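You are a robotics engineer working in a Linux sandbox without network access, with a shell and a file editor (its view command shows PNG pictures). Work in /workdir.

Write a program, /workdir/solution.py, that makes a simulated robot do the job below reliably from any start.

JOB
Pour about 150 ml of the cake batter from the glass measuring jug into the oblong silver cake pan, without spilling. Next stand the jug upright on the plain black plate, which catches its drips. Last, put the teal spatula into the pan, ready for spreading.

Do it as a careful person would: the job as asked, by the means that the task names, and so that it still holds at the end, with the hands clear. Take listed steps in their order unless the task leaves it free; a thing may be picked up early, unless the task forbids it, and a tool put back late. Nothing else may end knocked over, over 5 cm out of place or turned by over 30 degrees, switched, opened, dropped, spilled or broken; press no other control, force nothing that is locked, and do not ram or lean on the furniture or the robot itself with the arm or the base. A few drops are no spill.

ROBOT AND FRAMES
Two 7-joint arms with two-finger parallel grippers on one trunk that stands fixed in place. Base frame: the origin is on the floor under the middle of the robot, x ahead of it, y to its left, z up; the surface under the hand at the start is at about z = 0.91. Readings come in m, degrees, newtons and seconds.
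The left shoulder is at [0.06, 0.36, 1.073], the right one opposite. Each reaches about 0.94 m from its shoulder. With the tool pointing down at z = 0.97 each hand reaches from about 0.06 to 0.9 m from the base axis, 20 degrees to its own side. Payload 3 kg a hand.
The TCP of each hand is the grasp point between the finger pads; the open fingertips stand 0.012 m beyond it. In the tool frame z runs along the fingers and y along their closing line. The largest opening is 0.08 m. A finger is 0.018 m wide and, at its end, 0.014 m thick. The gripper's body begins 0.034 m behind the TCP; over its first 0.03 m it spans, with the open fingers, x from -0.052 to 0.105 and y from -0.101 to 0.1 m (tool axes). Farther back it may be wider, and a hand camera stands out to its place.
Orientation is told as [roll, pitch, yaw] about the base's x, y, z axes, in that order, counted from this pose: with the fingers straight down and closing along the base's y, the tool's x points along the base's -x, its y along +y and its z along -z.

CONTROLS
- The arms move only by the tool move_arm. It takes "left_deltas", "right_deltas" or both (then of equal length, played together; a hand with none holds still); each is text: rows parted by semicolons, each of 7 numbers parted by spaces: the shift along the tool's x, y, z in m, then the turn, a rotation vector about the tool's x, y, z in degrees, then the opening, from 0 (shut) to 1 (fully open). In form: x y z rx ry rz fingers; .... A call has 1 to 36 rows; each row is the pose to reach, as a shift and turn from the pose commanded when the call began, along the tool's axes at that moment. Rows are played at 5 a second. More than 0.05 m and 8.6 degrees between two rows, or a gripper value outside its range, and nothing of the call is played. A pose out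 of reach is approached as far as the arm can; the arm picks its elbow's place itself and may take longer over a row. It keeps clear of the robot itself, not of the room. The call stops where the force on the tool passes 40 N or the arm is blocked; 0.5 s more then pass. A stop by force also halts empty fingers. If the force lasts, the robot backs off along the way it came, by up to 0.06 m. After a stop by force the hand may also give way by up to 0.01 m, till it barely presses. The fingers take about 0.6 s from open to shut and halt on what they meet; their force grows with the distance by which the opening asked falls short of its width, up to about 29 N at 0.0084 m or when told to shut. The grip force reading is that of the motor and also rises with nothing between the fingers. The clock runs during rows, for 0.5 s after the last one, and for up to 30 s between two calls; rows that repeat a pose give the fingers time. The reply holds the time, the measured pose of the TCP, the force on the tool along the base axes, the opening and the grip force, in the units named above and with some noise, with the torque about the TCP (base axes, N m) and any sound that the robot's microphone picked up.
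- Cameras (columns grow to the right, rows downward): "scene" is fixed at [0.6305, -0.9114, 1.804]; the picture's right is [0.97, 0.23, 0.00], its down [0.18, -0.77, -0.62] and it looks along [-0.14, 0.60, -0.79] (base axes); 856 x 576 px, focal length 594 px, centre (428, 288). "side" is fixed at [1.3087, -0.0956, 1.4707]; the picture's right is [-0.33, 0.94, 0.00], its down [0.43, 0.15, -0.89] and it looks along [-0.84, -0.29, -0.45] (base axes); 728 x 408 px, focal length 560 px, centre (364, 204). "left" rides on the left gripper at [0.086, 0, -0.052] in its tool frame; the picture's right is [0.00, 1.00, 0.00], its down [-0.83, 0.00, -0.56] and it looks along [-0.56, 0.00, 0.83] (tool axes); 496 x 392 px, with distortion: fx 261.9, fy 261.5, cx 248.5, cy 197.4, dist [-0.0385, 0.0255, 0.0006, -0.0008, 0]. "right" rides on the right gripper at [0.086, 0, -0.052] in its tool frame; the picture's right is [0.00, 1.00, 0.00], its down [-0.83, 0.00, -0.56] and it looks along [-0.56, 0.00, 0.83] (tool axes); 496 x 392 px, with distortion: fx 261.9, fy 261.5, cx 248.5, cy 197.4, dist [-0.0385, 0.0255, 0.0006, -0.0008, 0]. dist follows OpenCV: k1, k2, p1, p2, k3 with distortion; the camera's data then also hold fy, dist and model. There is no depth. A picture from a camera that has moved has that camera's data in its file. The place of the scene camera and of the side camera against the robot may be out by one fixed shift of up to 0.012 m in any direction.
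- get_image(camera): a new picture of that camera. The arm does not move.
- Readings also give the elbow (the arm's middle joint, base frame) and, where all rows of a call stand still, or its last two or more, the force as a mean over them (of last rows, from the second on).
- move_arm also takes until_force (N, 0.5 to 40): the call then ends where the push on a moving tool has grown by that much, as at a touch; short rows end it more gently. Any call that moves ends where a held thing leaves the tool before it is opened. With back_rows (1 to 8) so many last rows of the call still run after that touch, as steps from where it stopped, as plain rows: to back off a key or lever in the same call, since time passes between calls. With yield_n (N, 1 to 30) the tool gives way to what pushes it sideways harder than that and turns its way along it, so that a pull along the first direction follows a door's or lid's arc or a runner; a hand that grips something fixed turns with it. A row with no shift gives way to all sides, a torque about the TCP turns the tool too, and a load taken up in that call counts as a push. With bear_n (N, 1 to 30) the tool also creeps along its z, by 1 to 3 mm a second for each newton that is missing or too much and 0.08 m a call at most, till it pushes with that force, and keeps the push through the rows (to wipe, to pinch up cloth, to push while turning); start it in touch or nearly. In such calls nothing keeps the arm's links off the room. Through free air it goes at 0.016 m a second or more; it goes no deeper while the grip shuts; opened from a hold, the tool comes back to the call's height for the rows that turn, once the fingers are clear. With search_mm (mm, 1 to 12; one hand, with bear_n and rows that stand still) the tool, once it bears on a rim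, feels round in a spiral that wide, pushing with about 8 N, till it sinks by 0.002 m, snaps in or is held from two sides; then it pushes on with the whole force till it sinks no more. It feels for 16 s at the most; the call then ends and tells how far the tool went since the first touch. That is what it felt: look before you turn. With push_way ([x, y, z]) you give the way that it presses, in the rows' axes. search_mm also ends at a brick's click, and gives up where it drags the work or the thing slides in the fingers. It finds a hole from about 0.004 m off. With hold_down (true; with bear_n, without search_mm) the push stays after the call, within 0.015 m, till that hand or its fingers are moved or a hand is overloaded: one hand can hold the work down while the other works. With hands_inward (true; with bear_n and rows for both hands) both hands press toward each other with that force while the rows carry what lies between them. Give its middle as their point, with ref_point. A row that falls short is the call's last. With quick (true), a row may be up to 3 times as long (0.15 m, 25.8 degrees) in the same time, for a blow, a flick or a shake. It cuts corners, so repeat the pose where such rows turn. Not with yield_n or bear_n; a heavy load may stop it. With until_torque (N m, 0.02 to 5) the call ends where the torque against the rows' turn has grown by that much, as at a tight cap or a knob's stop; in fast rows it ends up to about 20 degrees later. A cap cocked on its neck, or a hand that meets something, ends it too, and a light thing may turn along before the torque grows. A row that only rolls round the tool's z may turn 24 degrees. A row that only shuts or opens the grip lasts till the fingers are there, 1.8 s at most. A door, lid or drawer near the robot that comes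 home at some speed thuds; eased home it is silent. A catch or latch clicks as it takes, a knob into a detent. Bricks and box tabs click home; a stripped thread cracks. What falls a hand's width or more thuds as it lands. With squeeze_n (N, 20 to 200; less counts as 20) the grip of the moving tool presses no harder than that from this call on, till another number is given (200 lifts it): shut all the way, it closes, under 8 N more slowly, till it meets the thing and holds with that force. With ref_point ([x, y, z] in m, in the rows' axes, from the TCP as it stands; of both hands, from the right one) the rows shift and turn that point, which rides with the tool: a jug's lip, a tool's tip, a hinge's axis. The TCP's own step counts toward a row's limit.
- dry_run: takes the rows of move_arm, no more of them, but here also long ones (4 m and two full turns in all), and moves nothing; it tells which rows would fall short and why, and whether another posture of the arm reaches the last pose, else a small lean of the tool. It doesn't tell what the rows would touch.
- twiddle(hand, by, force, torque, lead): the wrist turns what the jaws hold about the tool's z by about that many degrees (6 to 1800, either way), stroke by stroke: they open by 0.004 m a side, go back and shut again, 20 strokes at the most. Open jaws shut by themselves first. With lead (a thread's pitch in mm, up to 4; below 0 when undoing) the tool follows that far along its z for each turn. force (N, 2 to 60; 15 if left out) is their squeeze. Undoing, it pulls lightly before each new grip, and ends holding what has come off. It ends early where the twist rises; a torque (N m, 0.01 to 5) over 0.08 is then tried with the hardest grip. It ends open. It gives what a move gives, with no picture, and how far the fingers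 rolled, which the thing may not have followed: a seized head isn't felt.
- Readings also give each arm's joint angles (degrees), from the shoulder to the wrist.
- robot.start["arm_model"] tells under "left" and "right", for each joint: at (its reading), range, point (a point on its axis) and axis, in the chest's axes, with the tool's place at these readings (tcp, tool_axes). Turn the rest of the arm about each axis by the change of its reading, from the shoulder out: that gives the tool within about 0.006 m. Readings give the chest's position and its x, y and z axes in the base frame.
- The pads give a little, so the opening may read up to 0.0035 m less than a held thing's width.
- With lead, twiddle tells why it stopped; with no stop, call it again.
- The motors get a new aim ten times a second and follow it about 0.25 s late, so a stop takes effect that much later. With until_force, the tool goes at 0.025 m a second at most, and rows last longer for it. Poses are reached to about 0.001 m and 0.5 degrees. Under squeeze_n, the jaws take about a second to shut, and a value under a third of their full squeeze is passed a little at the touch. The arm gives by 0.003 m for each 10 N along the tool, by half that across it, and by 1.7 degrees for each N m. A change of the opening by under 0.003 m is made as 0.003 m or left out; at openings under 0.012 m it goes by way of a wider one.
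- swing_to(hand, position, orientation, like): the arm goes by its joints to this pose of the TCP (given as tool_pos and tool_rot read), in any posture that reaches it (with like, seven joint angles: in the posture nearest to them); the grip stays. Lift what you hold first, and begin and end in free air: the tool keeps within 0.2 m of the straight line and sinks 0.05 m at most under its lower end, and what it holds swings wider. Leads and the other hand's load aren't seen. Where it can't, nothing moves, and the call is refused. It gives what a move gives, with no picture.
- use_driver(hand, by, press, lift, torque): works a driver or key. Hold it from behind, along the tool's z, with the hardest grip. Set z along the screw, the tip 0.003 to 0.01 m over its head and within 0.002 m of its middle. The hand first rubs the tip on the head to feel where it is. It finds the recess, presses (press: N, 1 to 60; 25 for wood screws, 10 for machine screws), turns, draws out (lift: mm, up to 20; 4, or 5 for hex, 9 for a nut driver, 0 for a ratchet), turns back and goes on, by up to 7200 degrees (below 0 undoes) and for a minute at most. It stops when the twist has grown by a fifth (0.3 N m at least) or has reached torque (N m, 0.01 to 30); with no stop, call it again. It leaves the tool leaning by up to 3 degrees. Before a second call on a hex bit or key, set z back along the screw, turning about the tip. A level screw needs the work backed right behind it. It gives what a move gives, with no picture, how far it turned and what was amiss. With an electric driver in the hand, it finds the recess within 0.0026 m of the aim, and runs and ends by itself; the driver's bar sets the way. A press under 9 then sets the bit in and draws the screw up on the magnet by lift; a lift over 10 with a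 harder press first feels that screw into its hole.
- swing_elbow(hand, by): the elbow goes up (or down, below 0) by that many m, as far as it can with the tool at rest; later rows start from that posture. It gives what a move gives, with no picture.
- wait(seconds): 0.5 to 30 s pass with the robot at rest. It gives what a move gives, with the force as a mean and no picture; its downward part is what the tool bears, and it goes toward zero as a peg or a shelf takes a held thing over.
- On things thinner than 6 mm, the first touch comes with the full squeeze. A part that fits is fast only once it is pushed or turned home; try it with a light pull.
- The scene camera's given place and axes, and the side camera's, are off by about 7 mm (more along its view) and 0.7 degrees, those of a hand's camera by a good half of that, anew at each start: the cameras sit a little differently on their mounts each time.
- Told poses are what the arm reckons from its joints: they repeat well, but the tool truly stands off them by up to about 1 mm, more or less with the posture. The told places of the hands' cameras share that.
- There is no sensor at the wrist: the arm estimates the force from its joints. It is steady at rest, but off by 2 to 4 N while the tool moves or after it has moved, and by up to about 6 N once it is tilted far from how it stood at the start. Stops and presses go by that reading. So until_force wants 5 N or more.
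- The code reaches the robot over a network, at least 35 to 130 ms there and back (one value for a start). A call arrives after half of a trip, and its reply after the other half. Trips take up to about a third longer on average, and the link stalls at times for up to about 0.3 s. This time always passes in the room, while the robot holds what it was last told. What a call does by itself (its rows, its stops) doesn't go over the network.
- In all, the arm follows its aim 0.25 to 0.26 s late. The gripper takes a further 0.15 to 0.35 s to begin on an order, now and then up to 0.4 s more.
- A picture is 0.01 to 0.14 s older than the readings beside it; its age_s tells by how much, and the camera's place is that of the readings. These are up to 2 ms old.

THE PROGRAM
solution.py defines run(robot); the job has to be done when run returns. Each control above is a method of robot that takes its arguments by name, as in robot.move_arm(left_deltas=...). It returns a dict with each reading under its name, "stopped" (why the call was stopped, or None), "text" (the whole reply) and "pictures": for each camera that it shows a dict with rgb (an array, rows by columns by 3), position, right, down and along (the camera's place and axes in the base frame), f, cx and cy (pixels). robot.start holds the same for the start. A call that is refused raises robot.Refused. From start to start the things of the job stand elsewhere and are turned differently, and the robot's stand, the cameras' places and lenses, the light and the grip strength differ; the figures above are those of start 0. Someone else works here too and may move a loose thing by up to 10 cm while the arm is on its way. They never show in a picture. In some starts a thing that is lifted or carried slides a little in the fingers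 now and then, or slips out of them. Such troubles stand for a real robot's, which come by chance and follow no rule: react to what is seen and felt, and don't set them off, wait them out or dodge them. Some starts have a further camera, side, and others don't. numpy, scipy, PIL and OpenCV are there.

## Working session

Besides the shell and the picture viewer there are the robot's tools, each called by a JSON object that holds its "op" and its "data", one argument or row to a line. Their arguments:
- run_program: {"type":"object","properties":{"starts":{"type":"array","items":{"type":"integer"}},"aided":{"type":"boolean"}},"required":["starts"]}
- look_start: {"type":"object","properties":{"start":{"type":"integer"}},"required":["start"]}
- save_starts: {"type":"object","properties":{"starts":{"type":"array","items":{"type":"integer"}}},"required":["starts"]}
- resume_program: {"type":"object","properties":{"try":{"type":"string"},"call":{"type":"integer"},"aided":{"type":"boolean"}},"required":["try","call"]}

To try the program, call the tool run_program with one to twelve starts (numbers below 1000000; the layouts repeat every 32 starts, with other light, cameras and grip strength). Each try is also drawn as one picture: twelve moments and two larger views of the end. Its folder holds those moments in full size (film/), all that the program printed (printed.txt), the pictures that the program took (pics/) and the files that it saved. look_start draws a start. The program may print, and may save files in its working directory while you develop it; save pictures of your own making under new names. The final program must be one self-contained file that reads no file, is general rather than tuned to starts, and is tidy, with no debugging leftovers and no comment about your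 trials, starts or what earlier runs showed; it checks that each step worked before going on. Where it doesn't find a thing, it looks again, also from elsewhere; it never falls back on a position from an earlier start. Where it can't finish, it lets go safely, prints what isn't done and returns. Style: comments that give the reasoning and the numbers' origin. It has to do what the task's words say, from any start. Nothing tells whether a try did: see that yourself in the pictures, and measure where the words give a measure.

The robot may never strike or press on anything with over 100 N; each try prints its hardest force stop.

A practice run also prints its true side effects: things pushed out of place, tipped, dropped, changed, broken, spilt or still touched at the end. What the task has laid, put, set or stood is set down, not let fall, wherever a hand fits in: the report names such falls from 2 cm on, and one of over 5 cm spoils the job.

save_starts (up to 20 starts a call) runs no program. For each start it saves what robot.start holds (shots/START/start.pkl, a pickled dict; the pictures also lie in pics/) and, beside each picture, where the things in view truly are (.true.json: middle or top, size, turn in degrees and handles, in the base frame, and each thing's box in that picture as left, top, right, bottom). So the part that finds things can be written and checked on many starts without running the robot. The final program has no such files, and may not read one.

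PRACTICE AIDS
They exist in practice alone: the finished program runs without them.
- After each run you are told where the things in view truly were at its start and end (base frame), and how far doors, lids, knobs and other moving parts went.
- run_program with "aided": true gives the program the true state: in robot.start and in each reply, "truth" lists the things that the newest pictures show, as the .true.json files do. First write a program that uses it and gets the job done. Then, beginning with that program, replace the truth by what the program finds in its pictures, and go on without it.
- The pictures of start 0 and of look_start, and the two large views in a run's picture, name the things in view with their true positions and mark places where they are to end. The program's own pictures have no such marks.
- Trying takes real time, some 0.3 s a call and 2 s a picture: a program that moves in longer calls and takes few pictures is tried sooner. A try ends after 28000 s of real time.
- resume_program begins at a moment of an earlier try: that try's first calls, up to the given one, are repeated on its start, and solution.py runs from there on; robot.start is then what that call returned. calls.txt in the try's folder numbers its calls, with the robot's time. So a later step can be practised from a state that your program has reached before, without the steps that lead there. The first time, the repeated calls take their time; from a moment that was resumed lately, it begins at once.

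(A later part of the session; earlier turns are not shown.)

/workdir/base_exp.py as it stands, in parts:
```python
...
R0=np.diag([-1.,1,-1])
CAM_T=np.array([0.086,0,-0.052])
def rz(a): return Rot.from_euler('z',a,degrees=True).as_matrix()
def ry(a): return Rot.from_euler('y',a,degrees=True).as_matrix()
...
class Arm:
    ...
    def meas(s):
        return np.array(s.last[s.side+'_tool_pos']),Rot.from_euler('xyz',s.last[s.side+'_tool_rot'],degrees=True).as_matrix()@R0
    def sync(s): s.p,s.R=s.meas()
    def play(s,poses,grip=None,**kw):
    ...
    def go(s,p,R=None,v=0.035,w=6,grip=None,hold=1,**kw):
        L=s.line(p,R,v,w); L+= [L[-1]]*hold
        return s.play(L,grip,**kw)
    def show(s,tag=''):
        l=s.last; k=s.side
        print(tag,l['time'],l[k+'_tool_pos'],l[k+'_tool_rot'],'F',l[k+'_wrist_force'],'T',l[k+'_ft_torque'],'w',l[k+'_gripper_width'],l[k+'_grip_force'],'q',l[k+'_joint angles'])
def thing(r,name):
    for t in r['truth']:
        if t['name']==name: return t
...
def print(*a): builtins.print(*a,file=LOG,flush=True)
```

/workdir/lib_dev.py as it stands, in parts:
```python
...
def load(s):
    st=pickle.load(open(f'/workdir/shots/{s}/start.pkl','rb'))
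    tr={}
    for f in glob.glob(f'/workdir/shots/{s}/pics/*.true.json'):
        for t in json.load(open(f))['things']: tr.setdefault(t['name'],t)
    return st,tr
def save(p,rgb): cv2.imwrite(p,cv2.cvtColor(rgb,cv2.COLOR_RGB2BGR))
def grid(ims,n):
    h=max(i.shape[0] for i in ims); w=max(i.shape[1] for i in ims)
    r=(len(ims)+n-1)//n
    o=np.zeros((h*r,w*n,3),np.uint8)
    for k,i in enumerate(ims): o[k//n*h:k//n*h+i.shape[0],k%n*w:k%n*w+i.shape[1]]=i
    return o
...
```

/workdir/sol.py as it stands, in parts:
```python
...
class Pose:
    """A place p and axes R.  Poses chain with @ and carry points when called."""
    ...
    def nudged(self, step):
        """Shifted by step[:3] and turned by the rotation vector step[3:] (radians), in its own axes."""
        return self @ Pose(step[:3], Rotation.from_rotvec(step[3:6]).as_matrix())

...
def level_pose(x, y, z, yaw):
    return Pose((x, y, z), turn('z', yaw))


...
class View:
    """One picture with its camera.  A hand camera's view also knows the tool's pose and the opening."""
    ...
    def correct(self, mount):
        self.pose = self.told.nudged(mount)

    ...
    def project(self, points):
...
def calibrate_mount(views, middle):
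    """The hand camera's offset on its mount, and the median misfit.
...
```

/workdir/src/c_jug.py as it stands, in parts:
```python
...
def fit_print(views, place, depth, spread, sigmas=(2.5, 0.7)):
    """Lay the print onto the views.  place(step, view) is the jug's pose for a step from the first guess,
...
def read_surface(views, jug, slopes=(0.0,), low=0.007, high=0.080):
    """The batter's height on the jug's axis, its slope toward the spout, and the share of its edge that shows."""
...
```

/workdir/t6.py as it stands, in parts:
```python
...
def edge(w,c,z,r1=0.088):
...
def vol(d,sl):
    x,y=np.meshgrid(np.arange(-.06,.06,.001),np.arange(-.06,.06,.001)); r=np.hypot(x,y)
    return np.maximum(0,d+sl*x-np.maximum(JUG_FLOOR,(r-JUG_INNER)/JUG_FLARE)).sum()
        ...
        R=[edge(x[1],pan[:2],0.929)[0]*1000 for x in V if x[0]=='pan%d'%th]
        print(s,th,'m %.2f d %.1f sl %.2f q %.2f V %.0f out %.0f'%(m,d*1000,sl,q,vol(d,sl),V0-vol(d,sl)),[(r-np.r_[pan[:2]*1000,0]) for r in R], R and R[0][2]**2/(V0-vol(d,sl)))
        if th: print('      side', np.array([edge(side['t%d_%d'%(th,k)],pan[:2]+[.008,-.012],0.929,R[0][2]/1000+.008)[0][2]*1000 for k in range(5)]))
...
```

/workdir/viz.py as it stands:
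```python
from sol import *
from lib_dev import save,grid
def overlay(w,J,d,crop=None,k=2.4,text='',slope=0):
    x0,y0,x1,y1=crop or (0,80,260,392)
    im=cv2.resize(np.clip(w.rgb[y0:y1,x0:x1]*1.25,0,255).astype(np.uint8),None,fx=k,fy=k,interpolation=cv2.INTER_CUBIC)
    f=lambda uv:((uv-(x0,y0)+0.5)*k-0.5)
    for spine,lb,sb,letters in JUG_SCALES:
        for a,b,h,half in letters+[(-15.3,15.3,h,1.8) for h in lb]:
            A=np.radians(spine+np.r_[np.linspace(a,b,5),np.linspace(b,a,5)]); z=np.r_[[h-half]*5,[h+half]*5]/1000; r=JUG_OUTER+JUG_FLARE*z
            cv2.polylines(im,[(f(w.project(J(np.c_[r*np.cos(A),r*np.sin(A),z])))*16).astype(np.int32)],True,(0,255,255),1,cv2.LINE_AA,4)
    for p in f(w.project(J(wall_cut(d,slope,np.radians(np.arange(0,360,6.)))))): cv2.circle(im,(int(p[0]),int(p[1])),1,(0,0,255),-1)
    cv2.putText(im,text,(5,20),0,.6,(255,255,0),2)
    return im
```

View /workdir/pics/a.png

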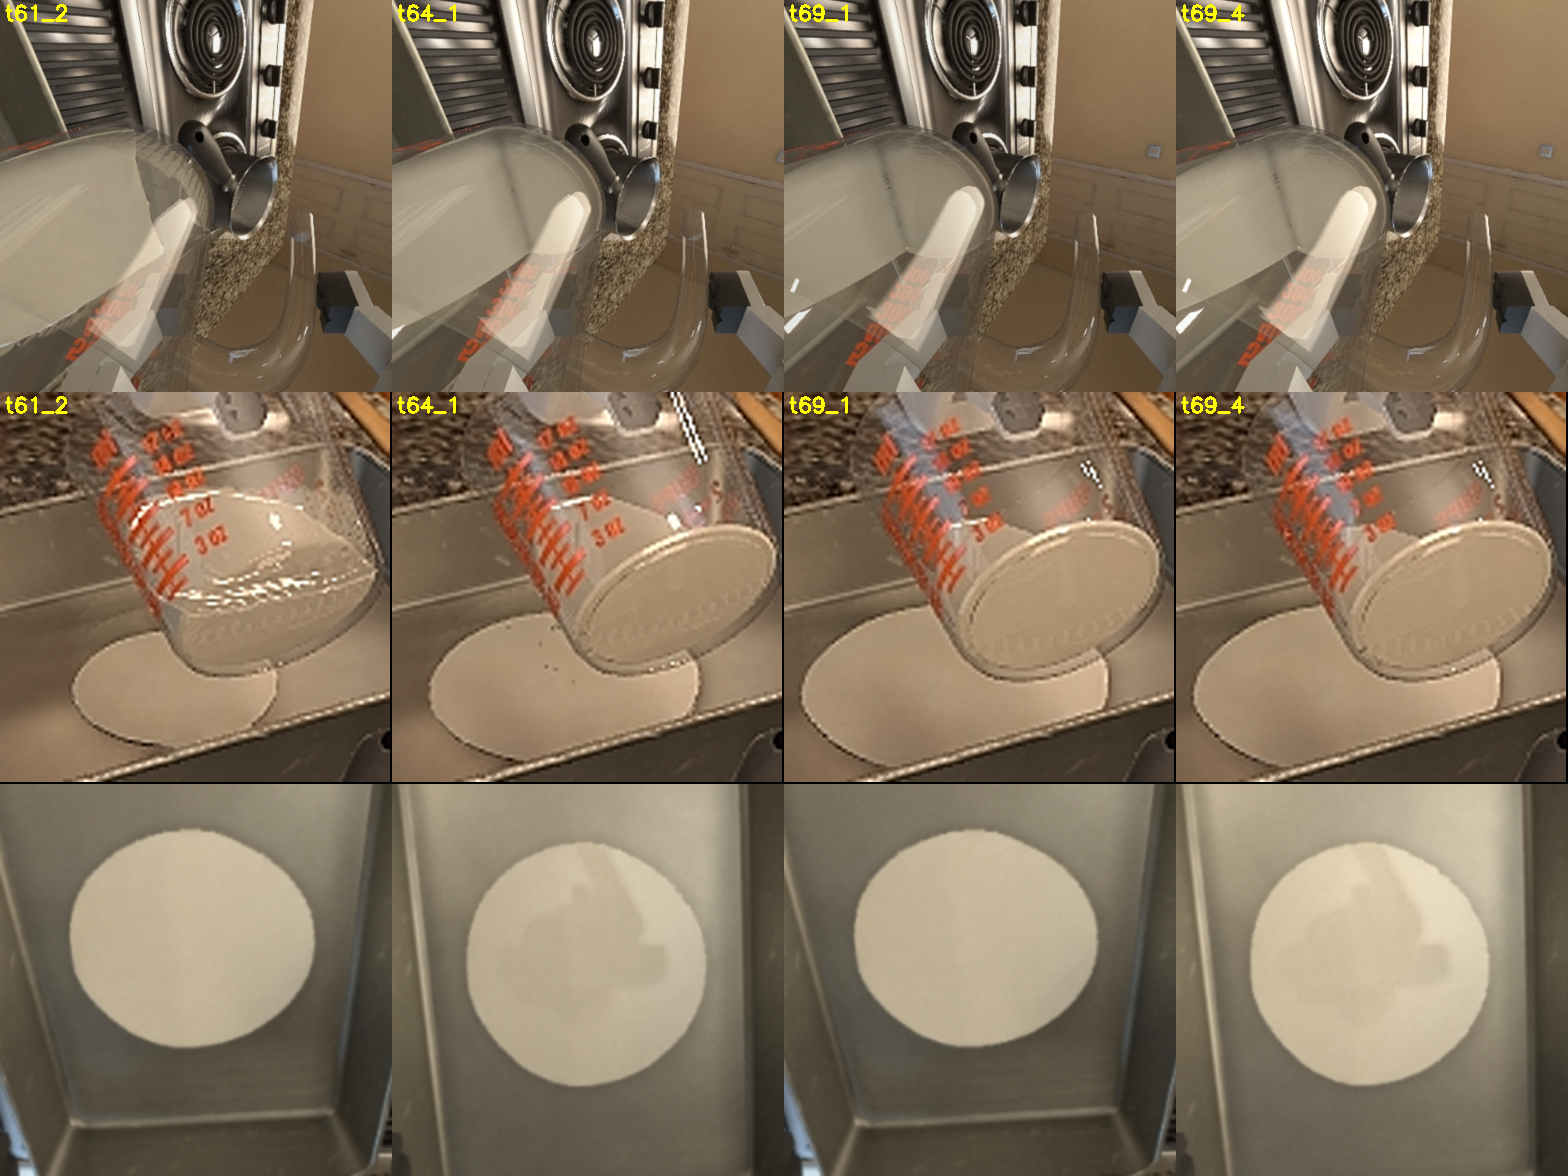

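```bash
cd /workdir; cat base_exp.py > solution.py; cat >> solution.py <<'E'
def run(robot):
    try: exp(robot)
    finally: pickle.dump(out,open('views.pkl','wb'))
out=[]
def exp(robot):
    a=Arm(robot,'right'); l=Arm(robot,'left')
    def pic(tag,cam='right'):
        r=robot.get_image(camera=cam); out.append((tag,r,a.last))
        j=thing(r,'glass measuring jug')
        if j:
            p,R=a.meas(); print('   ',tag,'in hand',np.round(R.T@(j['centre']-p)*1000,1),'tilt',j['tilt'],'hand',np.round(np.degrees(np.arcsin(R[2,1])),1),'w',a.last['right_gripper_width'],a.last['right_grip_force'],a.last['right_wrist_force'][2])
        return r
    j=thing(robot.start,'glass measuring jug'); pan=np.array(thing(robot.start,'oblong cake pan')['centre'])
    first=j['yaw']>-85
    slant,z0=6,0.075
    l.go([0.45,0.25,1.3])
    def looks(tag,ax):
      for yaw,pitch,d in [(-60,-10,0.24),(0,-20,0.22),(0,25,0.24),(60,-15,.24),(120,-5,.24),(60,0,.24)]:
        R=rz(yaw)@ry(pitch)@R0
        p=ax+[0,0,0.07]-R@np.array([-0.56,0,0.83])*d-R@CAM_T
        a.go(p,R); r=robot.get_image(camera='right'); out.append((tag,r,a.last))
      return thing(r,'glass measuring jug')
    G=ry(-slant)@rz(90)@R0; g=np.array([-0.076,0,z0])
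    LIP=np.array([0.071,0,0.108])
    off=[-0.07,0.0,0]
    def pose(th):
        J=rz(-87)@ry(th); t=np.radians(th)
        lip=np.r_[pan[:2],0.995+max(0.0,0.108*np.cos(t)-0.025*np.sin(t))]+off
        return lip+J@(g-LIP),J@G
    def tilt(t0,t1,w=2.5):
        n=int(np.ceil(abs(t1-t0)/w)); r=a.play([pose(t) for t in np.linspace(t0,t1,n+1)[1:]]+[pose(t1)])
        if r['stopped']: pic('stopped'); raise SystemExit
    ax=np.r_[j['centre'][:2],0.91]+rz(j['yaw'])@[0.0168,0,0]
    j=looks('look0',ax)
    Rj=rz(j['yaw'])
    R=Rj@G; p=ax+Rj@g
    a.go(p-R[:,2]*0.05+[0,0,0.07],R,grip=1)
    a.go(p-R[:,2]*0.05,R)
    a.go(p,R,v=0.01); pic('at')
    a.go(p,R,grip=0,hold=6); pic('shut')
    a.go(p+[0,0,0.02],R,v=0.004); a.go(p+[0,0,0.11],R,v=0.012)
    a.go(*pose(0),v=0.015); pic('pre')
    if first:
      for th,o in ((65,[-0.07,0,0]),(72,[0.09,0,0]),(82,[0.09,0,0.04])):
        off=o; a.go(*pose(0),v=0.015)
        tilt(0,th-10); tilt(th-10,th,1.0)
        for k in range(3):
            pic('t%d_%d'%(th,k),'scene'); pic('t%d_%d'%(th,k),'side'); a.last=robot.wait(seconds=4)
        tilt(th,0); a.last=robot.wait(seconds=1); pic('up%d'%th)
    else:
      off=[0,0,0.02]; a.go(*pose(0),v=0.015); tilt(0,55); t0=55
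      for th in (60,63,66,68,70,72,75,80,90):
        tilt(t0,th,1.0); t0=th; a.last=robot.wait(seconds=3)
        pic('t%d'%th,'scene'); pic('t%d'%th,'side')
      tilt(th,0)
    a.go(p+[0,0,0.11],R,v=0.015); a.go(p+[0,0,0.02],R,v=0.01)
    a.go(p-[0,0,0.01],R,v=0.002,until_force=5); a.go(a.p-[0,0,0.002],a.R); pic('down')
    a.go(a.p,a.R,grip=1,hold=6); a.go(a.p-R[:,2]*0.08,v=0.015)
    looks('look1',ax)
    for yaw,pitch,d in [(0,0,0.3),(0,25,0.3)]:
        R=rz(yaw)@ry(pitch)@R0
        a.go(pan-R@np.array([-0.56,0,0.83])*d-R@CAM_T,R); pic('pan')
E
```

```text
(no output)
```

{"op": "run_program", "data": {
  "starts": [1,3],
  "aided": true
}}

```text
start 1: the program ran to its end; ended at 190 s after 91 calls; force stops 0; side effects: none; picture: runs/008_start1/film.png
truly, at the start (base frame, m): glass measuring jug middle [0.637, -0.557, 0.965], turned -83.0 degrees; oblong cake pan middle [0.665, -0.182, 0.953], turned 93.0 degrees; side plate middle [0.868, -0.487, 0.92], turned -174.0 degrees; teal spatula middle [0.413, -0.464, 0.915], turned -93.0 degrees; beater eject button middle [0.424, -0.695, 1.064], slid to -0.0 (shut 0.0, open 0.004); hand mixer speed slider middle [0.455, -0.692, 1.065], slid to 0.0 (shut 0.0, open 0.012); hand mixer middle [0.42, -0.704, 0.985], turned 95.0 degrees
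truly, at the end (base frame, m): glass measuring jug middle [0.636, -0.551, 0.965], turned -83.0 degrees; oblong cake pan middle [0.665, -0.182, 0.953], turned 93.0 degrees; side plate middle [0.868, -0.487, 0.92], turned -174.0 degrees; teal spatula middle [0.413, -0.464, 0.915], turned -93.0 degrees; far left burner knob middle [0.535, 0.319, 0.926], turned to 0.0 degrees (shut 0.0, open 200.0); milk pan middle [0.74, 0.115, 0.973], turned -135.0 degrees; far right burner knob middle [0.633, 0.319, 0.926], turned to 0.0 degrees (shut 0.0, open 200.0); top peninsula drawer middle [0.617, -0.335, 0.777], slid to 0.0 (shut 0.0, open 0.475)
truly, parts that move: beater eject button slides from 0 (shut) to 4 (open) mm: -0 at the start, -0 to -0 on the way, -0 at the end; hand mixer speed slider slides from 0 (shut) to 12 (open) mm: 0 at the start, 0 to 0 on the way, 0 at the end; far left burner knob turns from 0 (shut) to 200 (open) degrees: 0 at the start, 0 to 0 on the way, 0 at the end; far right burner knob turns from 0 (shut) to 200 (open) degrees: 0 at the start, 0 to 0 on the way, 0 at the end; top peninsula drawer slides from 0 (shut) to 475 (open) mm: 0 at the start, 0 to 0 on the way, 0 at the end; stand mixer whisk turns from 0 (shut) to 360 (open) degrees: 0 at the start, 0 to 0 on the way, 0 at the end; second peninsula drawer slides from 0 (shut) to 475 (open) mm: 0 at the start, 0 to 0 on the way, 0 at the end; oven temperature dial turns from 0 (shut) to 260 (open) degrees: 0 at the start, 0 to 0 on the way, 0 at the end

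start 3: the program ran to its end; ended at 143 s after 86 calls; force stops 0; side effects: none; picture: runs/008_start3/film.png
truly, at the start (base frame, m): glass measuring jug middle [0.605, -0.456, 0.965], turned -91.0 degrees; oblong cake pan middle [0.665, -0.132, 0.953], turned 93.0 degrees; side plate middle [0.888, -0.506, 0.92], turned -98.0 degrees; teal spatula middle [0.417, -0.394, 0.915], turned 89.0 degrees; beater eject button middle [0.424, -0.645, 1.064], slid to -0.0 (shut 0.0, open 0.004); hand mixer speed slider middle [0.455, -0.642, 1.065], slid to 0.0 (shut 0.0, open 0.012); hand mixer middle [0.42, -0.654, 0.985], turned 95.0 degrees; measuring spoon middle [0.516, -0.728, 0.929], turned -65.0 degrees
truly, at the end (base frame, m): glass measuring jug middle [0.605, -0.458, 0.965], turned -91.0 degrees; oblong cake pan middle [0.665, -0.132, 0.953], turned 93.0 degrees; side plate middle [0.888, -0.506, 0.92], turned -98.0 degrees; teal spatula middle [0.417, -0.394, 0.915], turned 89.0 degrees; far left burner knob middle [0.535, 0.369, 0.926], turned to 0.0 degrees (shut 0.0, open 200.0); milk pan middle [0.739, 0.165, 0.973], turned -135.0 degrees; far right burner knob middle [0.633, 0.369, 0.926], turned to 0.0 degrees (shut 0.0, open 200.0)
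truly, parts that move: beater eject button slides from 0 (shut) to 4 (open) mm: -0 at the start, -0 to -0 on the way, -0 at the end; hand mixer speed slider slides from 0 (shut) to 12 (open) mm: 0 at the start, 0 to 0 on the way, 0 at the end; far left burner knob turns from 0 (shut) to 200 (open) degrees: 0 at the start, 0 to 0 on the way, 0 at the end; far right burner knob turns from 0 (shut) to 200 (open) degrees: 0 at the start, 0 to 0 on the way, 0 at the end; top peninsula drawer slides from 0 (shut) to 475 (open) mm: 0 at the start, 0 to 0 on the way, 0 at the end; stand mixer whisk turns from 0 (shut) to 360 (open) degrees: 0 at the start, 0 to 0 on the way, 0 at the end; oven temperature dial turns from 0 (shut) to 260 (open) degrees: 0 at the start, 0 to 0 on the way, 0 at the end; near right burner knob turns from 0 (shut) to 200 (open) degrees: 0 at the start, 0 to 0 on the way, 0 at the end
```

```bash
cd /workdir; cat > t3.py <<'E'
import pickle
from viz import *
from t6 import edge
ims=[]
for s in (1,3):
  v=pickle.load(open(f'runs/008_start{s}/views.pkl','rb'))
  pan=np.array([x for r in v for x in r[1]['truth'] if 'cake' in x['name']][0]['centre'])
  for t,r,l in v:
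    if 'side' in r['pictures'] and s==3: print(t,[x['tilt'] for x in r['truth'] if 'jug' in x['name']],edge(View(r['pictures']['side']),pan[:2]+[.005,-.005],0.929)[0][2]*1000)
    if 'scene' in r['pictures'] and t in ('t65_1','t72_0','t72_1','t82_0','t82_1','t63','t68','t72','t80','t90'):
        im=r['pictures']['scene']['rgb']
        w=View(r['pictures']['scene']); c=w.project(pan+[0,0,0.03]).astype(int)
        im=im[max(0,c[1]-90):c[1]+70,max(0,c[0]-100):c[0]+100]; im=cv2.resize(im,None,fx=2,fy=2,interpolation=cv2.INTER_CUBIC)
        cv2.putText(im,t,(5,20),0,.7,(255,255,0),2); ims.append(im)
  ims.append(v[-1][1]['pictures']['right']['rgb'][30:350,50:450])
save('pics/a.png',grid(ims,3))
E
python t3.py
```

```text
t60 [62] 20.307839794591562
t63 [65] 33.743613814284295
t66 [68] 43.402306532188796
t68 [69] 50.28021372160392
t70 [72] 55.88490702607187
t72 [73] 59.931525525403394
t75 [76] 63.808173326284674
t80 [81] 67.98872296230972
t90 [87] 73.06642297156522
```

View /workdir/pics/a.png

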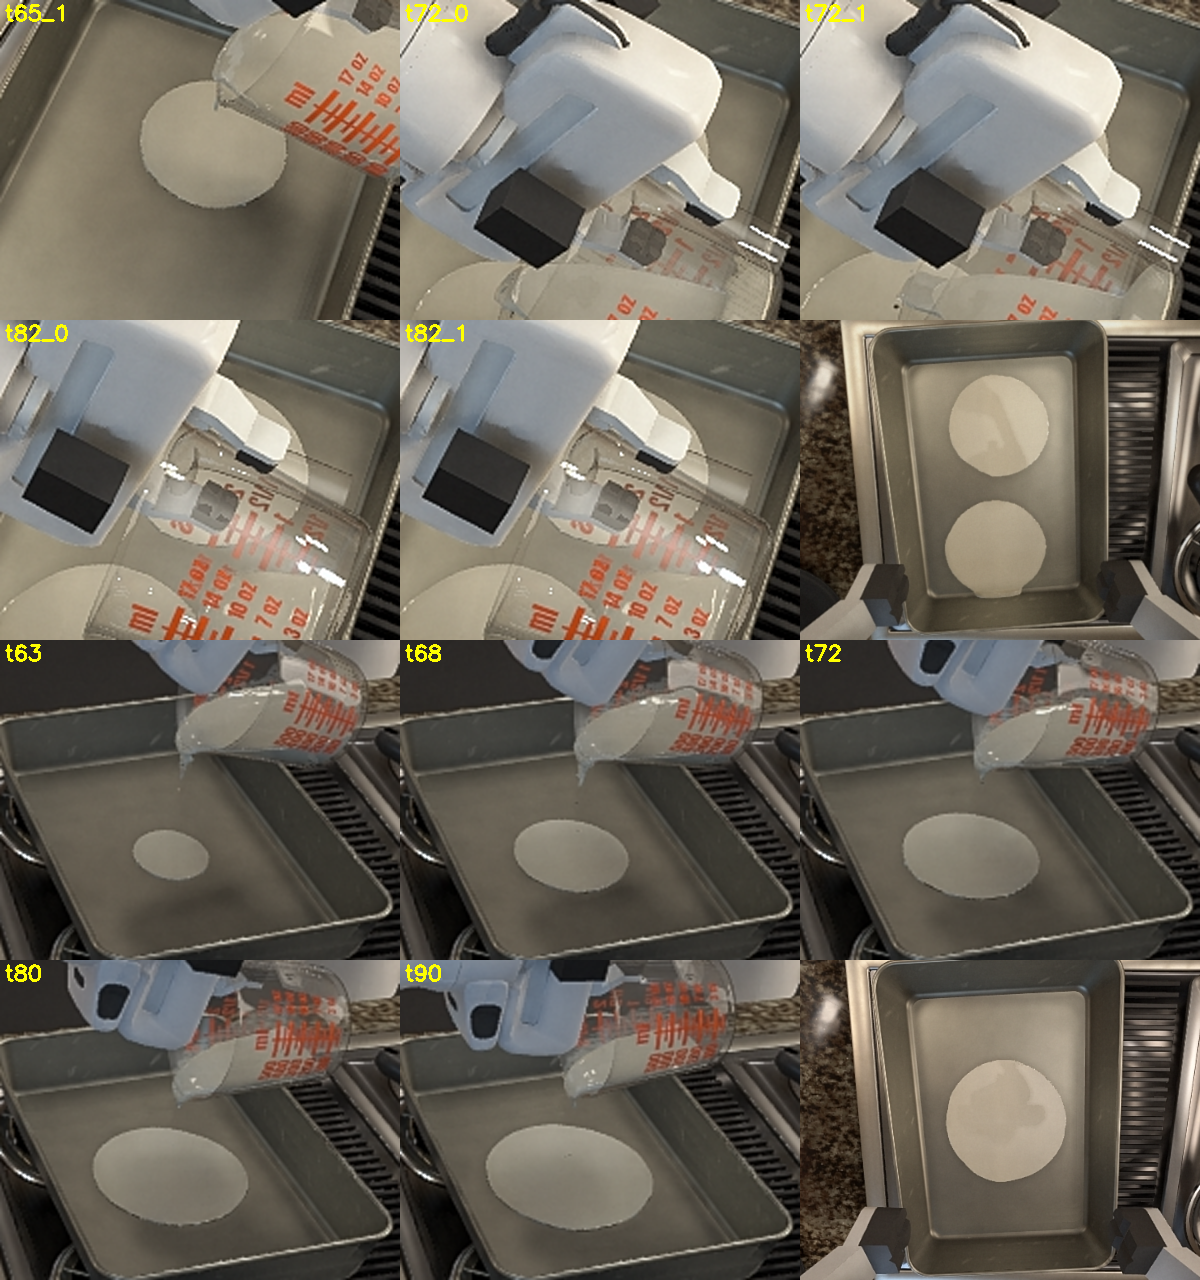

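```bash
cd /workdir; cat > t7.py <<'E'
import pickle
from viz import *
from t6 import edge,vol
ims=[]
for s in (1,3):
    v=pickle.load(open(f'runs/008_start{s}/views.pkl','rb'))
    V=[(t,View(r['pictures']['right'],l['right_gripper_width']),[x for x in r['truth'] if 'jug' in x['name']],l) for t,r,l in v if 'right' in r['pictures']]
    pan=np.array([x for r in v for x in r[1]['truth'] if 'cake' in x['name']][0]['centre'])
    looks=[x[1] for x in V if x[0]=='look0']; j=V[0][2][0]
    mount,e=calibrate_mount(looks,j['centre']); print(mount*1000,e)
    for x in V: x[1].correct(mount)
    for t,d in (('look0',.04),('look1',.015)):
        L=[x for x in V if x[0]==t]; looks=[x[1] for x in L]; j=L[0][2][0]
        J=level_pose(*j['centre'][:2],0.91,j['yaw'])@Pose((0.0168,0,0))
        pl=lambda st,view=None:J.nudged(np.r_[st[:2],0,0,0,st[2]])
        st,m=fit_print(looks,pl,d,(0.004,0.004,0.05)); J0=pl(st); d,sl,q=read_surface(looks,J0,np.arange(-0.04,0.9,0.02),low=0.0)
        print(s,t,'m %.2f d %.1f sl %.2f q %.2f V %.0f'%(m,d*1000,sl,q,vol(d,sl)))
        if t=='look1':
          for w in looks[1:3]:
            c=w.project(J0((0,0,0.05))).astype(int)
            ims.append(overlay(w,J0,d,crop=(c[0]-80,c[1]-90,c[0]+80,c[1]+70),slope=sl,k=2.4,text=f'{s}'))
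    w=V[-1][1]
    for o in ([(-0.07,0),(0.09,0)] if s==1 else [(0,0)]):
        x,e=edge(w,pan[:2]+o,0.929,0.085 if s==3 else 0.075); print('  puddle',(x-np.r_[pan[:2],0])*1000,x[2]**2*1e6/37.3)
    for t,w,j,l in V:
        if t in('up65','up72','up82'): ims.append(w.rgb[:384,:384].astype(np.uint8))
save('pics/a.png',grid(ims,4))
E
python t7.py; grep -E "_0|up|pre" runs/008_start1/log.txt | uniq | cut -c1-120
```

```text
[-2.4  1.1 -9.7  1.3 11.1 10.6] 0.00023745842221123414
1 look0 m 0.57 d 44.8 sl 0.00 q 1.00 V 272
1 look1 m 0.55 d 13.6 sl 0.34 q 0.89 V 58
  puddle [-71.9   2.7  62.2] 103.82078974866234
  puddle [90.3 -3.8 67.8] 123.09858731592628
[-3.2  0.9 -4.   0.7 -3.6 -4.4] 0.00021244895453359502
3 look0 m 0.54 d 39.4 sl 0.00 q 0.99 V 232
3 look1 m 0.56 d 17.0 sl 0.24 q 0.74 V 77
  puddle [-1.1  4.1 75.6] 153.27571838830252
    pre in hand [  0.5 -57.7  27.3] tilt 1 hand -6.0 w 0.0527 22.1 -7.1
    t65_0 in hand [  0.2 -57.4  28.3] tilt 66 hand 59.0 w 0.0527 22.2 -4.0
    up65 in hand [ -0.4 -57.1  27.4] tilt 1 hand -5.8 w 0.0527 21.6 -6.6
    t72_0 in hand [ -0.3 -57.5  28. ] tilt 73 hand 65.7 w 0.0527 22.1 -2.1
    t72_0 in hand [ -0.3 -56.6  27.6] tilt 73 hand 65.7 w 0.0527 22.1 -2.1
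    up72 in hand [  0.4 -57.3  27.4] tilt 1 hand -6.1 w 0.0527 22.0 -5.4
    t82_0 in hand [ -0.5 -56.5  28.5] tilt 83 hand 75.7 w 0.0527 21.6 -1.4
    up82 in hand [  0.5 -56.7  28.1] tilt 4 hand -3.1 w 0.0527 22.2 -4.8
```

View /workdir/pics/a.png

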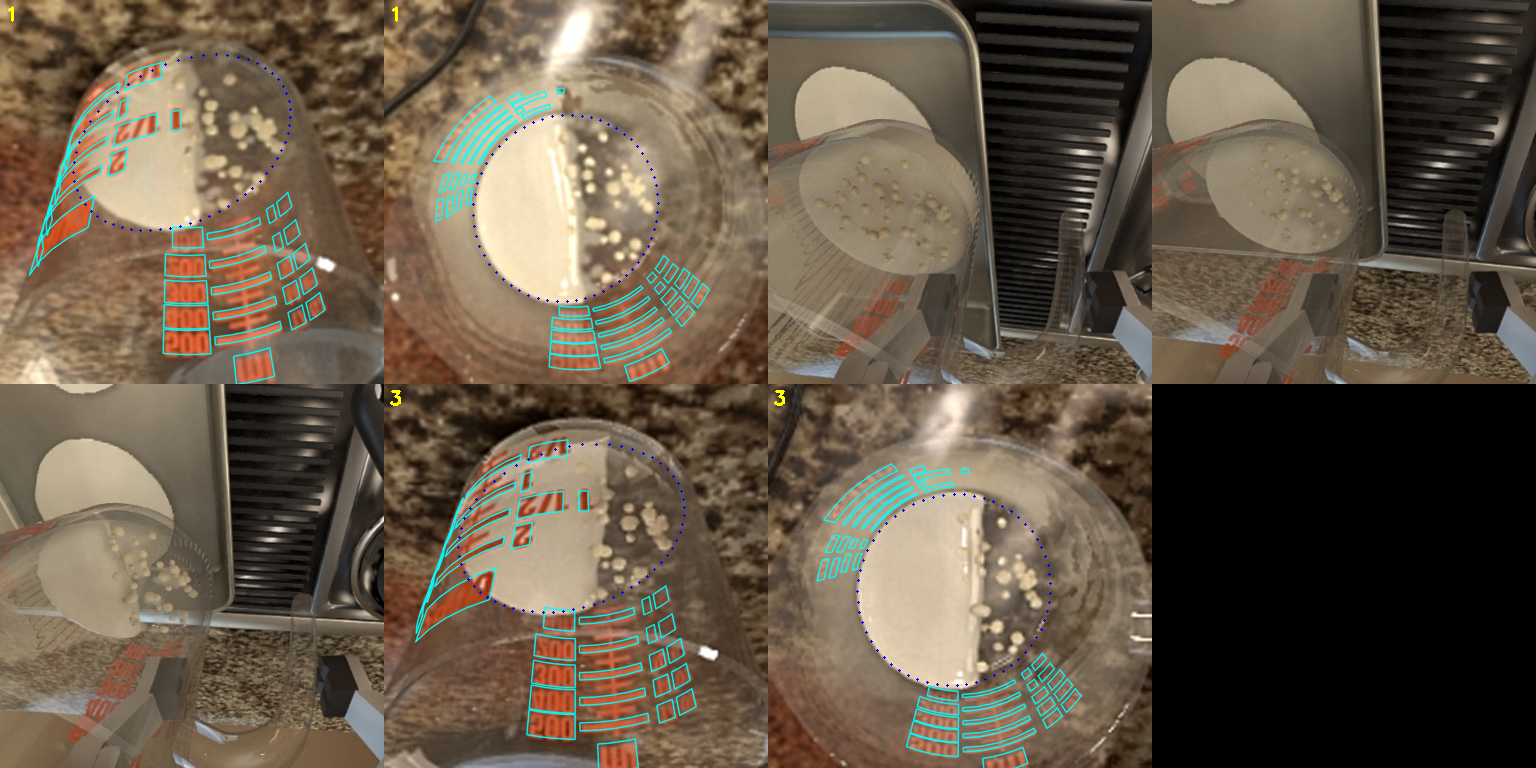

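```bash
cd /workdir; tail -22 runs/006_start1/calls.txt | cut -c1-150; echo; tail -30 runs/008_start1/calls.txt | cut -c1-120
```

```text
81 205.9 s move_arm
82 206.0 s get_image
83 208.5 s move_arm
84 210.5 s move_arm
85 213.8 s move_arm
86 213.9 s get_image
87 217.0 s move_arm
88 217.1 s get_image
89 219.6 s move_arm
90 219.7 s get_image
91 223.0 s move_arm
92 223.1 s get_image
93 226.2 s move_arm
94 226.3 s get_image
95 229.4 s move_arm
96 229.6 s get_image
97 233.0 s move_arm
98 233.2 s get_image
99 235.3 s move_arm
100 235.5 s get_image
101 238.6 s move_arm
102 238.7 s get_image

62 132.8 s wait
63 132.9 s get_image
64 133.1 s get_image
65 137.7 s wait
66 145.2 s move_arm
67 146.8 s wait
68 147.0 s get_image
69 154.3 s move_arm
70 157.1 s move_arm
71 158.5 s move_arm
72 159.5 s move_arm
73 159.7 s get_image
74 162.7 s move_arm
75 164.8 s move_arm
76 168.0 s move_arm
77 168.2 s get_image
78 171.2 s move_arm
79 171.4 s get_image
80 173.9 s move_arm
81 174.0 s get_image
82 177.3 s move_arm
83 177.4 s get_image
84 180.5 s move_arm
85 180.6 s get_image
86 183.7 s move_arm
87 183.8 s get_image
88 187.3 s move_arm
89 187.4 s get_image
90 189.6 s move_arm
91 189.8 s get_image
```

```bash
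cd /workdir; sed -n '70,82p' runs/006_start1/calls.txt; cat base_exp.py > solution.py; cat >> solution.py <<'E'
def run(robot):
    try: exp(robot)
    finally: pickle.dump(out,open('views.pkl','wb'))
out=[]
def exp(robot):
    a=Arm(robot,'right'); a.last=robot.wait(seconds=0.5); a.sync(); a.grip=0; a.show('begin')
    def pic(tag,cam='right'):
        r=robot.get_image(camera=cam); out.append((tag,r,a.last))
    pan=np.array([0.665,-0.182,0.953])
    slant,z0=6,0.075
    G=ry(-slant)@rz(90)@R0; g=np.array([-0.076,0,z0])
    LIP=np.array([0.071,0,0.108])
    def pose(th):
        J=rz(-87)@ry(th); t=np.radians(th)
        lip=np.r_[pan[:2],1.01+max(0.0,0.108*np.cos(t)-0.025*np.sin(t))]+[0.115,0.05,0]
        return lip+J@(g-LIP),J@G
    def tilt(t0,t1,w=2.5):
        n=int(np.ceil(abs(t1-t0)/w)); r=a.play([pose(t) for t in np.linspace(t0,t1,n+1)[1:]]+[pose(t1)])
        if r['stopped']: raise SystemExit
    a.go(*pose(0),v=0.015); pic('pre')
    tilt(0,70); t0=70
    for th in (85,95,105,115):
        tilt(t0,th,1.5); t0=th; a.last=robot.wait(seconds=12); a.show(th); pic('t%d'%th,'side'); pic('t%d'%th,'scene')
    tilt(th,0); pic('up')
    a.go(a.p+[-0.05,0.0,0.08]); pic('up2');pic('up2','side')
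E
```

```text
70 172.6 s move_arm
71 175.4 s move_arm
72 175.6 s get_image
73 184.2 s wait
74 184.4 s get_image
75 184.5 s get_image
76 191.8 s move_arm
77 193.4 s wait
78 193.6 s get_image
79 200.4 s move_arm
80 203.3 s move_arm
81 205.9 s move_arm
82 206.0 s get_image
```

{"op": "resume_program", "data": {
  "try": "006_start1",
  "call": 78,
  "aided": true
}}

```text
start 1: the program ran to its end; ended at 278 s after 26 calls; force stops 0; side effects: measuring jug is still touched; picture: runs/009_start1/film.png
truly, at the start (base frame, m): glass measuring jug middle [0.637, -0.557, 0.965], turned -83.0 degrees; oblong cake pan middle [0.665, -0.182, 0.953], turned 93.0 degrees; side plate middle [0.868, -0.487, 0.92], turned -174.0 degrees; teal spatula middle [0.413, -0.464, 0.915], turned -93.0 degrees; beater eject button middle [0.424, -0.695, 1.064], slid to -0.0 (shut 0.0, open 0.004); hand mixer speed slider middle [0.455, -0.692, 1.065], slid to 0.0 (shut 0.0, open 0.012); hand mixer middle [0.42, -0.704, 0.985], turned 95.0 degrees
truly, at the end (base frame, m): glass measuring jug middle [0.692, -0.065, 1.136], turned -86.0 degrees; oblong cake pan middle [0.665, -0.182, 0.953], turned 93.0 degrees; side plate middle [0.868, -0.487, 0.92], turned -174.0 degrees; teal spatula middle [0.413, -0.464, 0.915], turned -93.0 degrees; milk pan middle [0.74, 0.115, 0.973], turned -135.0 degrees; far left burner knob middle [0.535, 0.319, 0.926], turned to 0.0 degrees (shut 0.0, open 200.0); near right burner knob middle [0.731, 0.319, 0.926], turned to 0.0 degrees (shut 0.0, open 200.0); far right burner knob middle [0.633, 0.319, 0.926], turned to 0.0 degrees (shut 0.0, open 200.0); near left burner knob middle [0.829, 0.319, 0.926],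 turned to 0.0 degrees (shut 0.0, open 200.0)
truly, parts that move: beater eject button slides from 0 (shut) to 4 (open) mm: -0 at the start, -0 to -0 on the way, -0 at the end; hand mixer speed slider slides from 0 (shut) to 12 (open) mm: 0 at the start, 0 to 0 on the way, 0 at the end; far left burner knob turns from 0 (shut) to 200 (open) degrees: 0 at the start, 0 to 0 on the way, 0 at the end; far right burner knob turns from 0 (shut) to 200 (open) degrees: 0 at the start, 0 to 0 on the way, 0 at the end; top peninsula drawer slides from 0 (shut) to 475 (open) mm: 0 at the start, 0 to 0 on the way, 0 at the end; stand mixer whisk turns from 0 (shut) to 360 (open) degrees: 0 at the start, 0 to 0 on the way, 0 at the end; second peninsula drawer slides from 0 (shut) to 475 (open) mm: 0 at the start, 0 to 0 on the way, 0 at the end; oven temperature dial turns from 0 (shut) to 260 (open) degrees: 0 at the start, 0 to 0 on the way, 0 at the end
```

```bash
cd /workdir; cat > t3.py <<'E'
import pickle
from viz import *
from t6 import edge
ims=[]
v=pickle.load(open(f'runs/009_start1/views.pkl','rb'))
pan=np.array([0.665,-0.182,0.953])
for t,r,l in v:
    for cam in r['pictures']:
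        im=r['pictures'][cam]['rgb']
        if cam!='right':
            w=View(r['pictures'][cam]); c=w.project(pan+[0.08,0.02,0.03]).astype(int)
            im=im[max(0,c[1]-90):c[1]+70,max(0,c[0]-100):c[0]+100]; im=cv2.resize(im,None,fx=2,fy=2,interpolation=cv2.INTER_CUBIC)
        else: im=im[:320,:400].copy()
        cv2.putText(im,t,(5,20),0,.7,(255,255,0),2); ims.append(im)
        if cam=='side': x,e=edge(w,pan[:2]+[0.125,0.04],0.929,0.06); print(t,(x-np.r_[pan[:2],0])*1000,e,x[2]**2*1e6/37.3)
save('pics/a.png',grid(ims,4))
E
python t3.py
```

```text
t85 [120.9  37.5  58.4] 0.00264520265390367 91.5703670911939
t95 [123.    0.8  43.1] 0.002152856855633819 49.7341419346963
t105 [122.2   2.2  42.7] 0.002846109792977284 48.861341730819625
t115 [121.3  37.8  58.3] 0.003330498669514799 91.07270613686512
up2 [122.1  37.4  58.3] 0.0013406299810109629 91.0920822047545
```

View /workdir/pics/a.png

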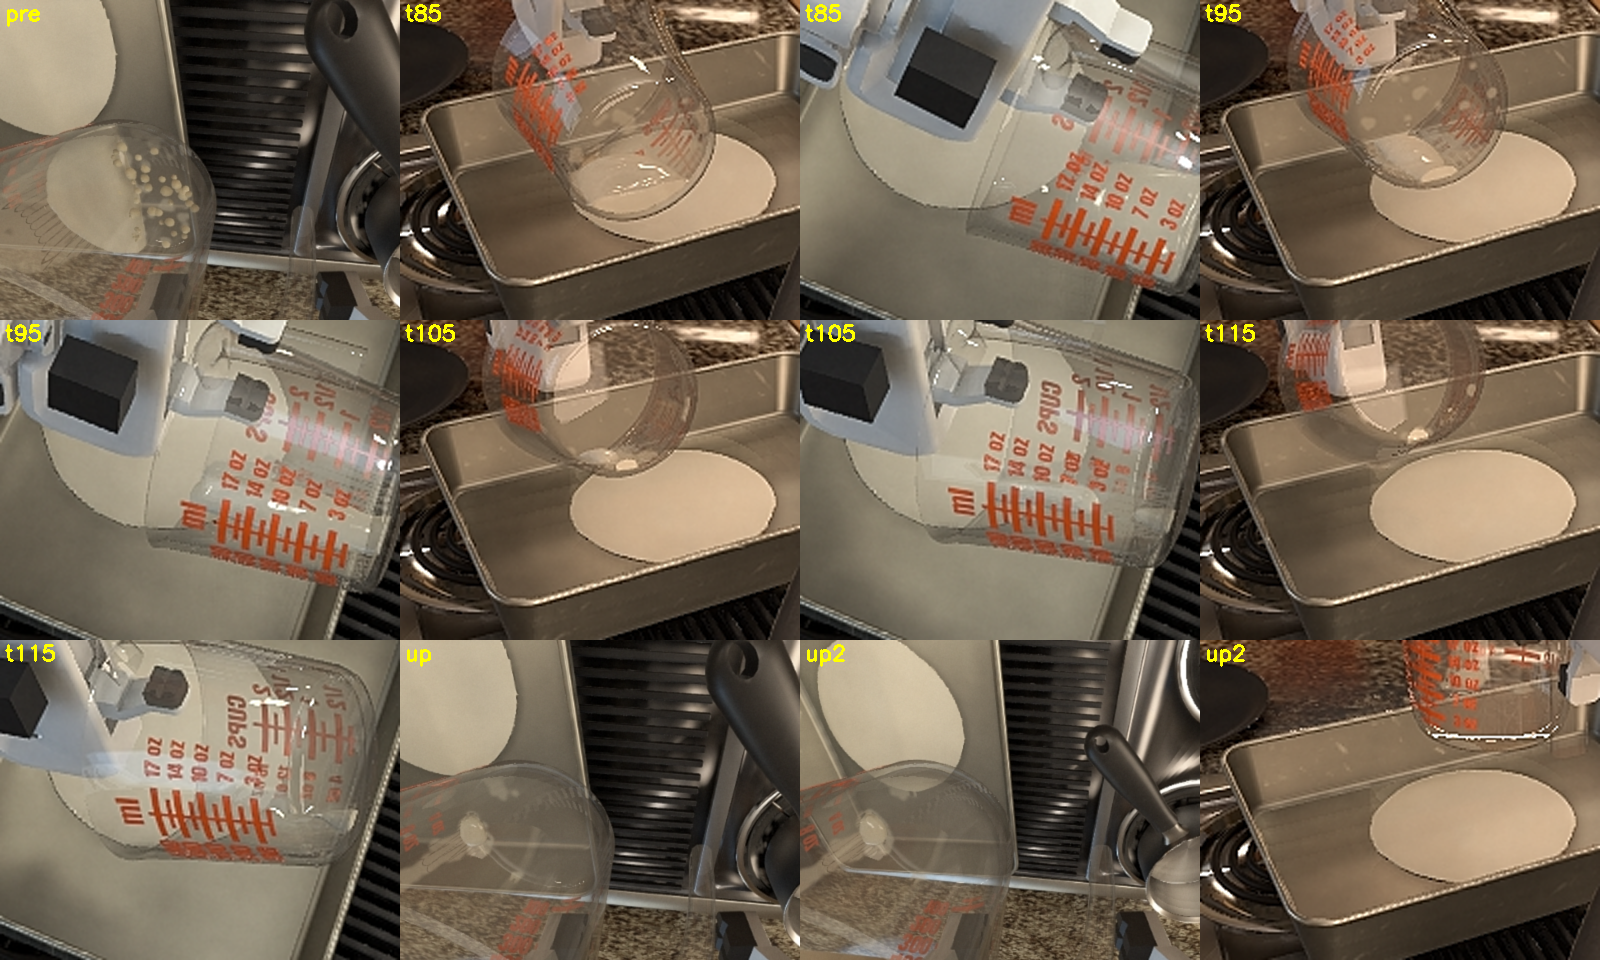

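```bash
cd /workdir; cat base_exp.py > solution.py; cat >> solution.py <<'E'
def run(robot):
    try: exp(robot)
    finally: pickle.dump(out,open('views.pkl','wb'))
out=[]
def exp(robot):
    a=Arm(robot,'right'); l=Arm(robot,'left')
    def pic(tag,arm):
        r=robot.get_image(camera=arm.side); out.append((tag,r,arm.last))
    pan=np.array(thing(robot.start,'oblong cake pan')['centre']); plate=np.array(thing(robot.start,'side plate')['centre'])
    def look(arm,at,yaw,pitch,d,tag):
        R=rz(yaw)@ry(pitch)@R0
        arm.go(np.array(at)-R@np.array([-0.562,0,0.827])*d-R@CAM_T,R); arm.show(tag); pic(tag,arm)
    l.go([0.42,0.2,1.3])
    look(a,(0.66,-0.33,0.91),0,20,0.52,'survey')
    look(a,pan,0,30,0.36,'pan')
    look(a,plate,0,10,0.36,'plate')
    look(a,thing(robot.start,'teal spatula')['centre'],0,30,0.3,'spatula')
    look(a,(0.66,-0.45,0.91),0,10,0.45,'survey2')
    look(l,pan+[-0.055,0,-0.023],-20,-10,0.42,'watch')
    def dry(poses):
        rows=['%.5f %.5f %.5f %.3f %.3f %.3f 1'%(*(a.R.T@(p-a.p)),*Rot.from_matrix(a.R.T@R).as_rotvec(degrees=True)) for p,R in poses]
        r=robot.dry_run(right_deltas=';'.join(rows)); print({k:v for k,v in r.items()})
    if pan[0]<0.62:
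        dry([(np.array([0.6,-0.4,1.1]),rz(y)@R0) for y in (0,60,120,180)])
        dry([(np.array([0.6,-0.4,1.1]),rz(y)@R0) for y in (0,60,120,180,240,300)])
        dry([(np.array([x,-0.4,1.0]),R0) for x in (0.6,0.8,0.9,1.0,0.7)])
        a.go([0.8,-0.4,1.25],R0); print(a.go([1.0,-0.4,1.25])['text']); print(a.go([0.7,-0.4,1.25])['text'])
E
```

```text
(no output)
```

{"op": "run_program", "data": {
  "starts": [0,2,5],
  "aided": true
}}

```text
start 0: the program ran to its end; ended at 24 s after 19 calls; force stops 0; side effects: none; picture: runs/010_start0/film.png
truly, at the start (base frame, m): glass measuring jug middle [0.545, -0.444, 0.965], turned -96.0 degrees; oblong cake pan middle [0.615, -0.182, 0.953], turned 93.0 degrees; side plate middle [0.738, -0.484, 0.92], turned -96.0 degrees; teal spatula middle [0.367, -0.445, 0.915], turned 89.0 degrees; hand mixer speed slider middle [0.405, -0.693, 1.065], slid to 0.0 (shut 0.0, open 0.012); beater eject button middle [0.374, -0.695, 1.064], slid to -0.0 (shut 0.0, open 0.004); hand mixer middle [0.37, -0.704, 0.985], turned 94.0 degrees
truly, at the end (base frame, m): glass measuring jug middle [0.545, -0.444, 0.965], turned -96.0 degrees; oblong cake pan middle [0.615, -0.182, 0.953], turned 93.0 degrees; side plate middle [0.738, -0.484, 0.92], turned -96.0 degrees; teal spatula middle [0.367, -0.445, 0.915], turned 89.0 degrees; hand mixer speed slider middle [0.405, -0.693, 1.065], slid to 0.0 (shut 0.0, open 0.012); beater eject button middle [0.374, -0.695, 1.064], slid to -0.0 (shut 0.0, open 0.004); hand mixer middle [0.37, -0.704, 0.985], turned 94.0 degrees
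truly, parts that move: hand mixer speed slider slides from 0 (shut) to 12 (open) mm: 0 at the start, 0 to 0 on the way, 0 at the end; beater eject button slides from 0 (shut) to 4 (open) mm: -0 at the start, -0 to -0 on the way, -0 at the end; far left burner knob turns from 0 (shut) to 200 (open) degrees: 0 at the start, 0 to 0 on the way, 0 at the end; far right burner knob turns from 0 (shut) to 200 (open) degrees: 0 at the start, 0 to 0 on the way, 0 at the end; stand mixer whisk turns from 0 (shut) to 360 (open) degrees: 0 at the start, 0 to 0 on the way, 0 at the end; oven temperature dial turns from 0 (shut) to 260 (open) degrees: 0 at the start, 0 to 0 on the way, 0 at the end

start 2: the program ran to its end; ended at 14 s after 13 calls; force stops 0; side effects: none; picture: runs/010_start2/film.png
truly, at the start (base frame, m): glass measuring jug middle [0.719, -0.412, 0.965], turned 105.0 degrees; oblong cake pan middle [0.715, -0.082, 0.953], turned 93.0 degrees; side plate middle [0.953, -0.427, 0.92], turned -107.0 degrees; teal spatula middle [0.465, -0.331, 0.915], turned -90.0 degrees; hand mixer speed slider middle [0.505, -0.593, 1.065], slid to 0.0 (shut 0.0, open 0.012); beater eject button middle [0.474, -0.595, 1.064], slid to -0.0 (shut 0.0, open 0.004); hand mixer middle [0.47, -0.604, 0.985], turned 94.0 degrees; measuring spoon middle [0.566, -0.679, 0.929], turned -65.0 degrees
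truly, at the end (base frame, m): glass measuring jug middle [0.719, -0.412, 0.965], turned 105.0 degrees; oblong cake pan middle [0.715, -0.082, 0.953], turned 93.0 degrees; side plate middle [0.953, -0.427, 0.92], turned -107.0 degrees; teal spatula middle [0.465, -0.331, 0.915], turned -90.0 degrees; oven temperature dial middle [0.405, 0.108, 0.81], turned to 0.0 degrees (shut 0.0, open 260.0)
truly, parts that move: hand mixer speed slider slides from 0 (shut) to 12 (open) mm: 0 at the start, 0 to 0 on the way, 0 at the end; beater eject button slides from 0 (shut) to 4 (open) mm: -0 at the start, -0 to -0 on the way, -0 at the end; oven temperature dial turns from 0 (shut) to 260 (open) degrees: 0 at the start, 0 to 0 on the way, 0 at the end

start 5: the program ran to its end; ended at 15 s after 13 calls; force stops 0; side effects: none; picture: runs/010_start5/film.png
truly, at the start (base frame, m): glass measuring jug middle [0.594, -0.364, 0.965], turned -125.0 degrees; oblong cake pan middle [0.665, -0.082, 0.953], turned 93.0 degrees; side plate middle [0.868, -0.389, 0.92], turned -177.0 degrees; teal spatula middle [0.417, -0.344, 0.915], turned 89.0 degrees; beater eject button middle [0.424, -0.595, 1.064], slid to -0.0 (shut 0.0, open 0.004); hand mixer speed slider middle [0.455, -0.592, 1.065], slid to 0.0 (shut 0.0, open 0.012); hand mixer middle [0.42, -0.604, 0.985], turned 95.0 degrees; measuring spoon middle [0.516, -0.678, 0.929], turned -65.0 degrees
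truly, at the end (base frame, m): glass measuring jug middle [0.594, -0.364, 0.965], turned -125.0 degrees; oblong cake pan middle [0.665, -0.082, 0.953], turned 93.0 degrees; side plate middle [0.868, -0.389, 0.92], turned -177.0 degrees; teal spatula middle [0.417, -0.344, 0.915], turned 89.0 degrees; beater eject button middle [0.424, -0.595, 1.064], slid to -0.0 (shut 0.0, open 0.004); hand mixer speed slider middle [0.455, -0.592, 1.065], slid to 0.0 (shut 0.0, open 0.012); oven temperature dial middle [0.355, 0.108, 0.81], turned to 0.0 degrees (shut 0.0, open 260.0); hand mixer middle [0.42, -0.604, 0.985], turned 95.0 degrees
truly, parts that move: beater eject button slides from 0 (shut) to 4 (open) mm: -0 at the start, -0 to -0 on the way, -0 at the end; hand mixer speed slider slides from 0 (shut) to 12 (open) mm: 0 at the start, 0 to 0 on the way, 0 at the end; far left burner knob turns from 0 (shut) to 200 (open) degrees: 0 at the start, 0 to 0 on the way, 0 at the end; stand mixer whisk turns from 0 (shut) to 360 (open) degrees: 0 at the start, 0 to 0 on the way, 0 at the end; oven temperature dial turns from 0 (shut) to 260 (open) degrees: 0 at the start, 0 to 0 on the way, 0 at the end
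```

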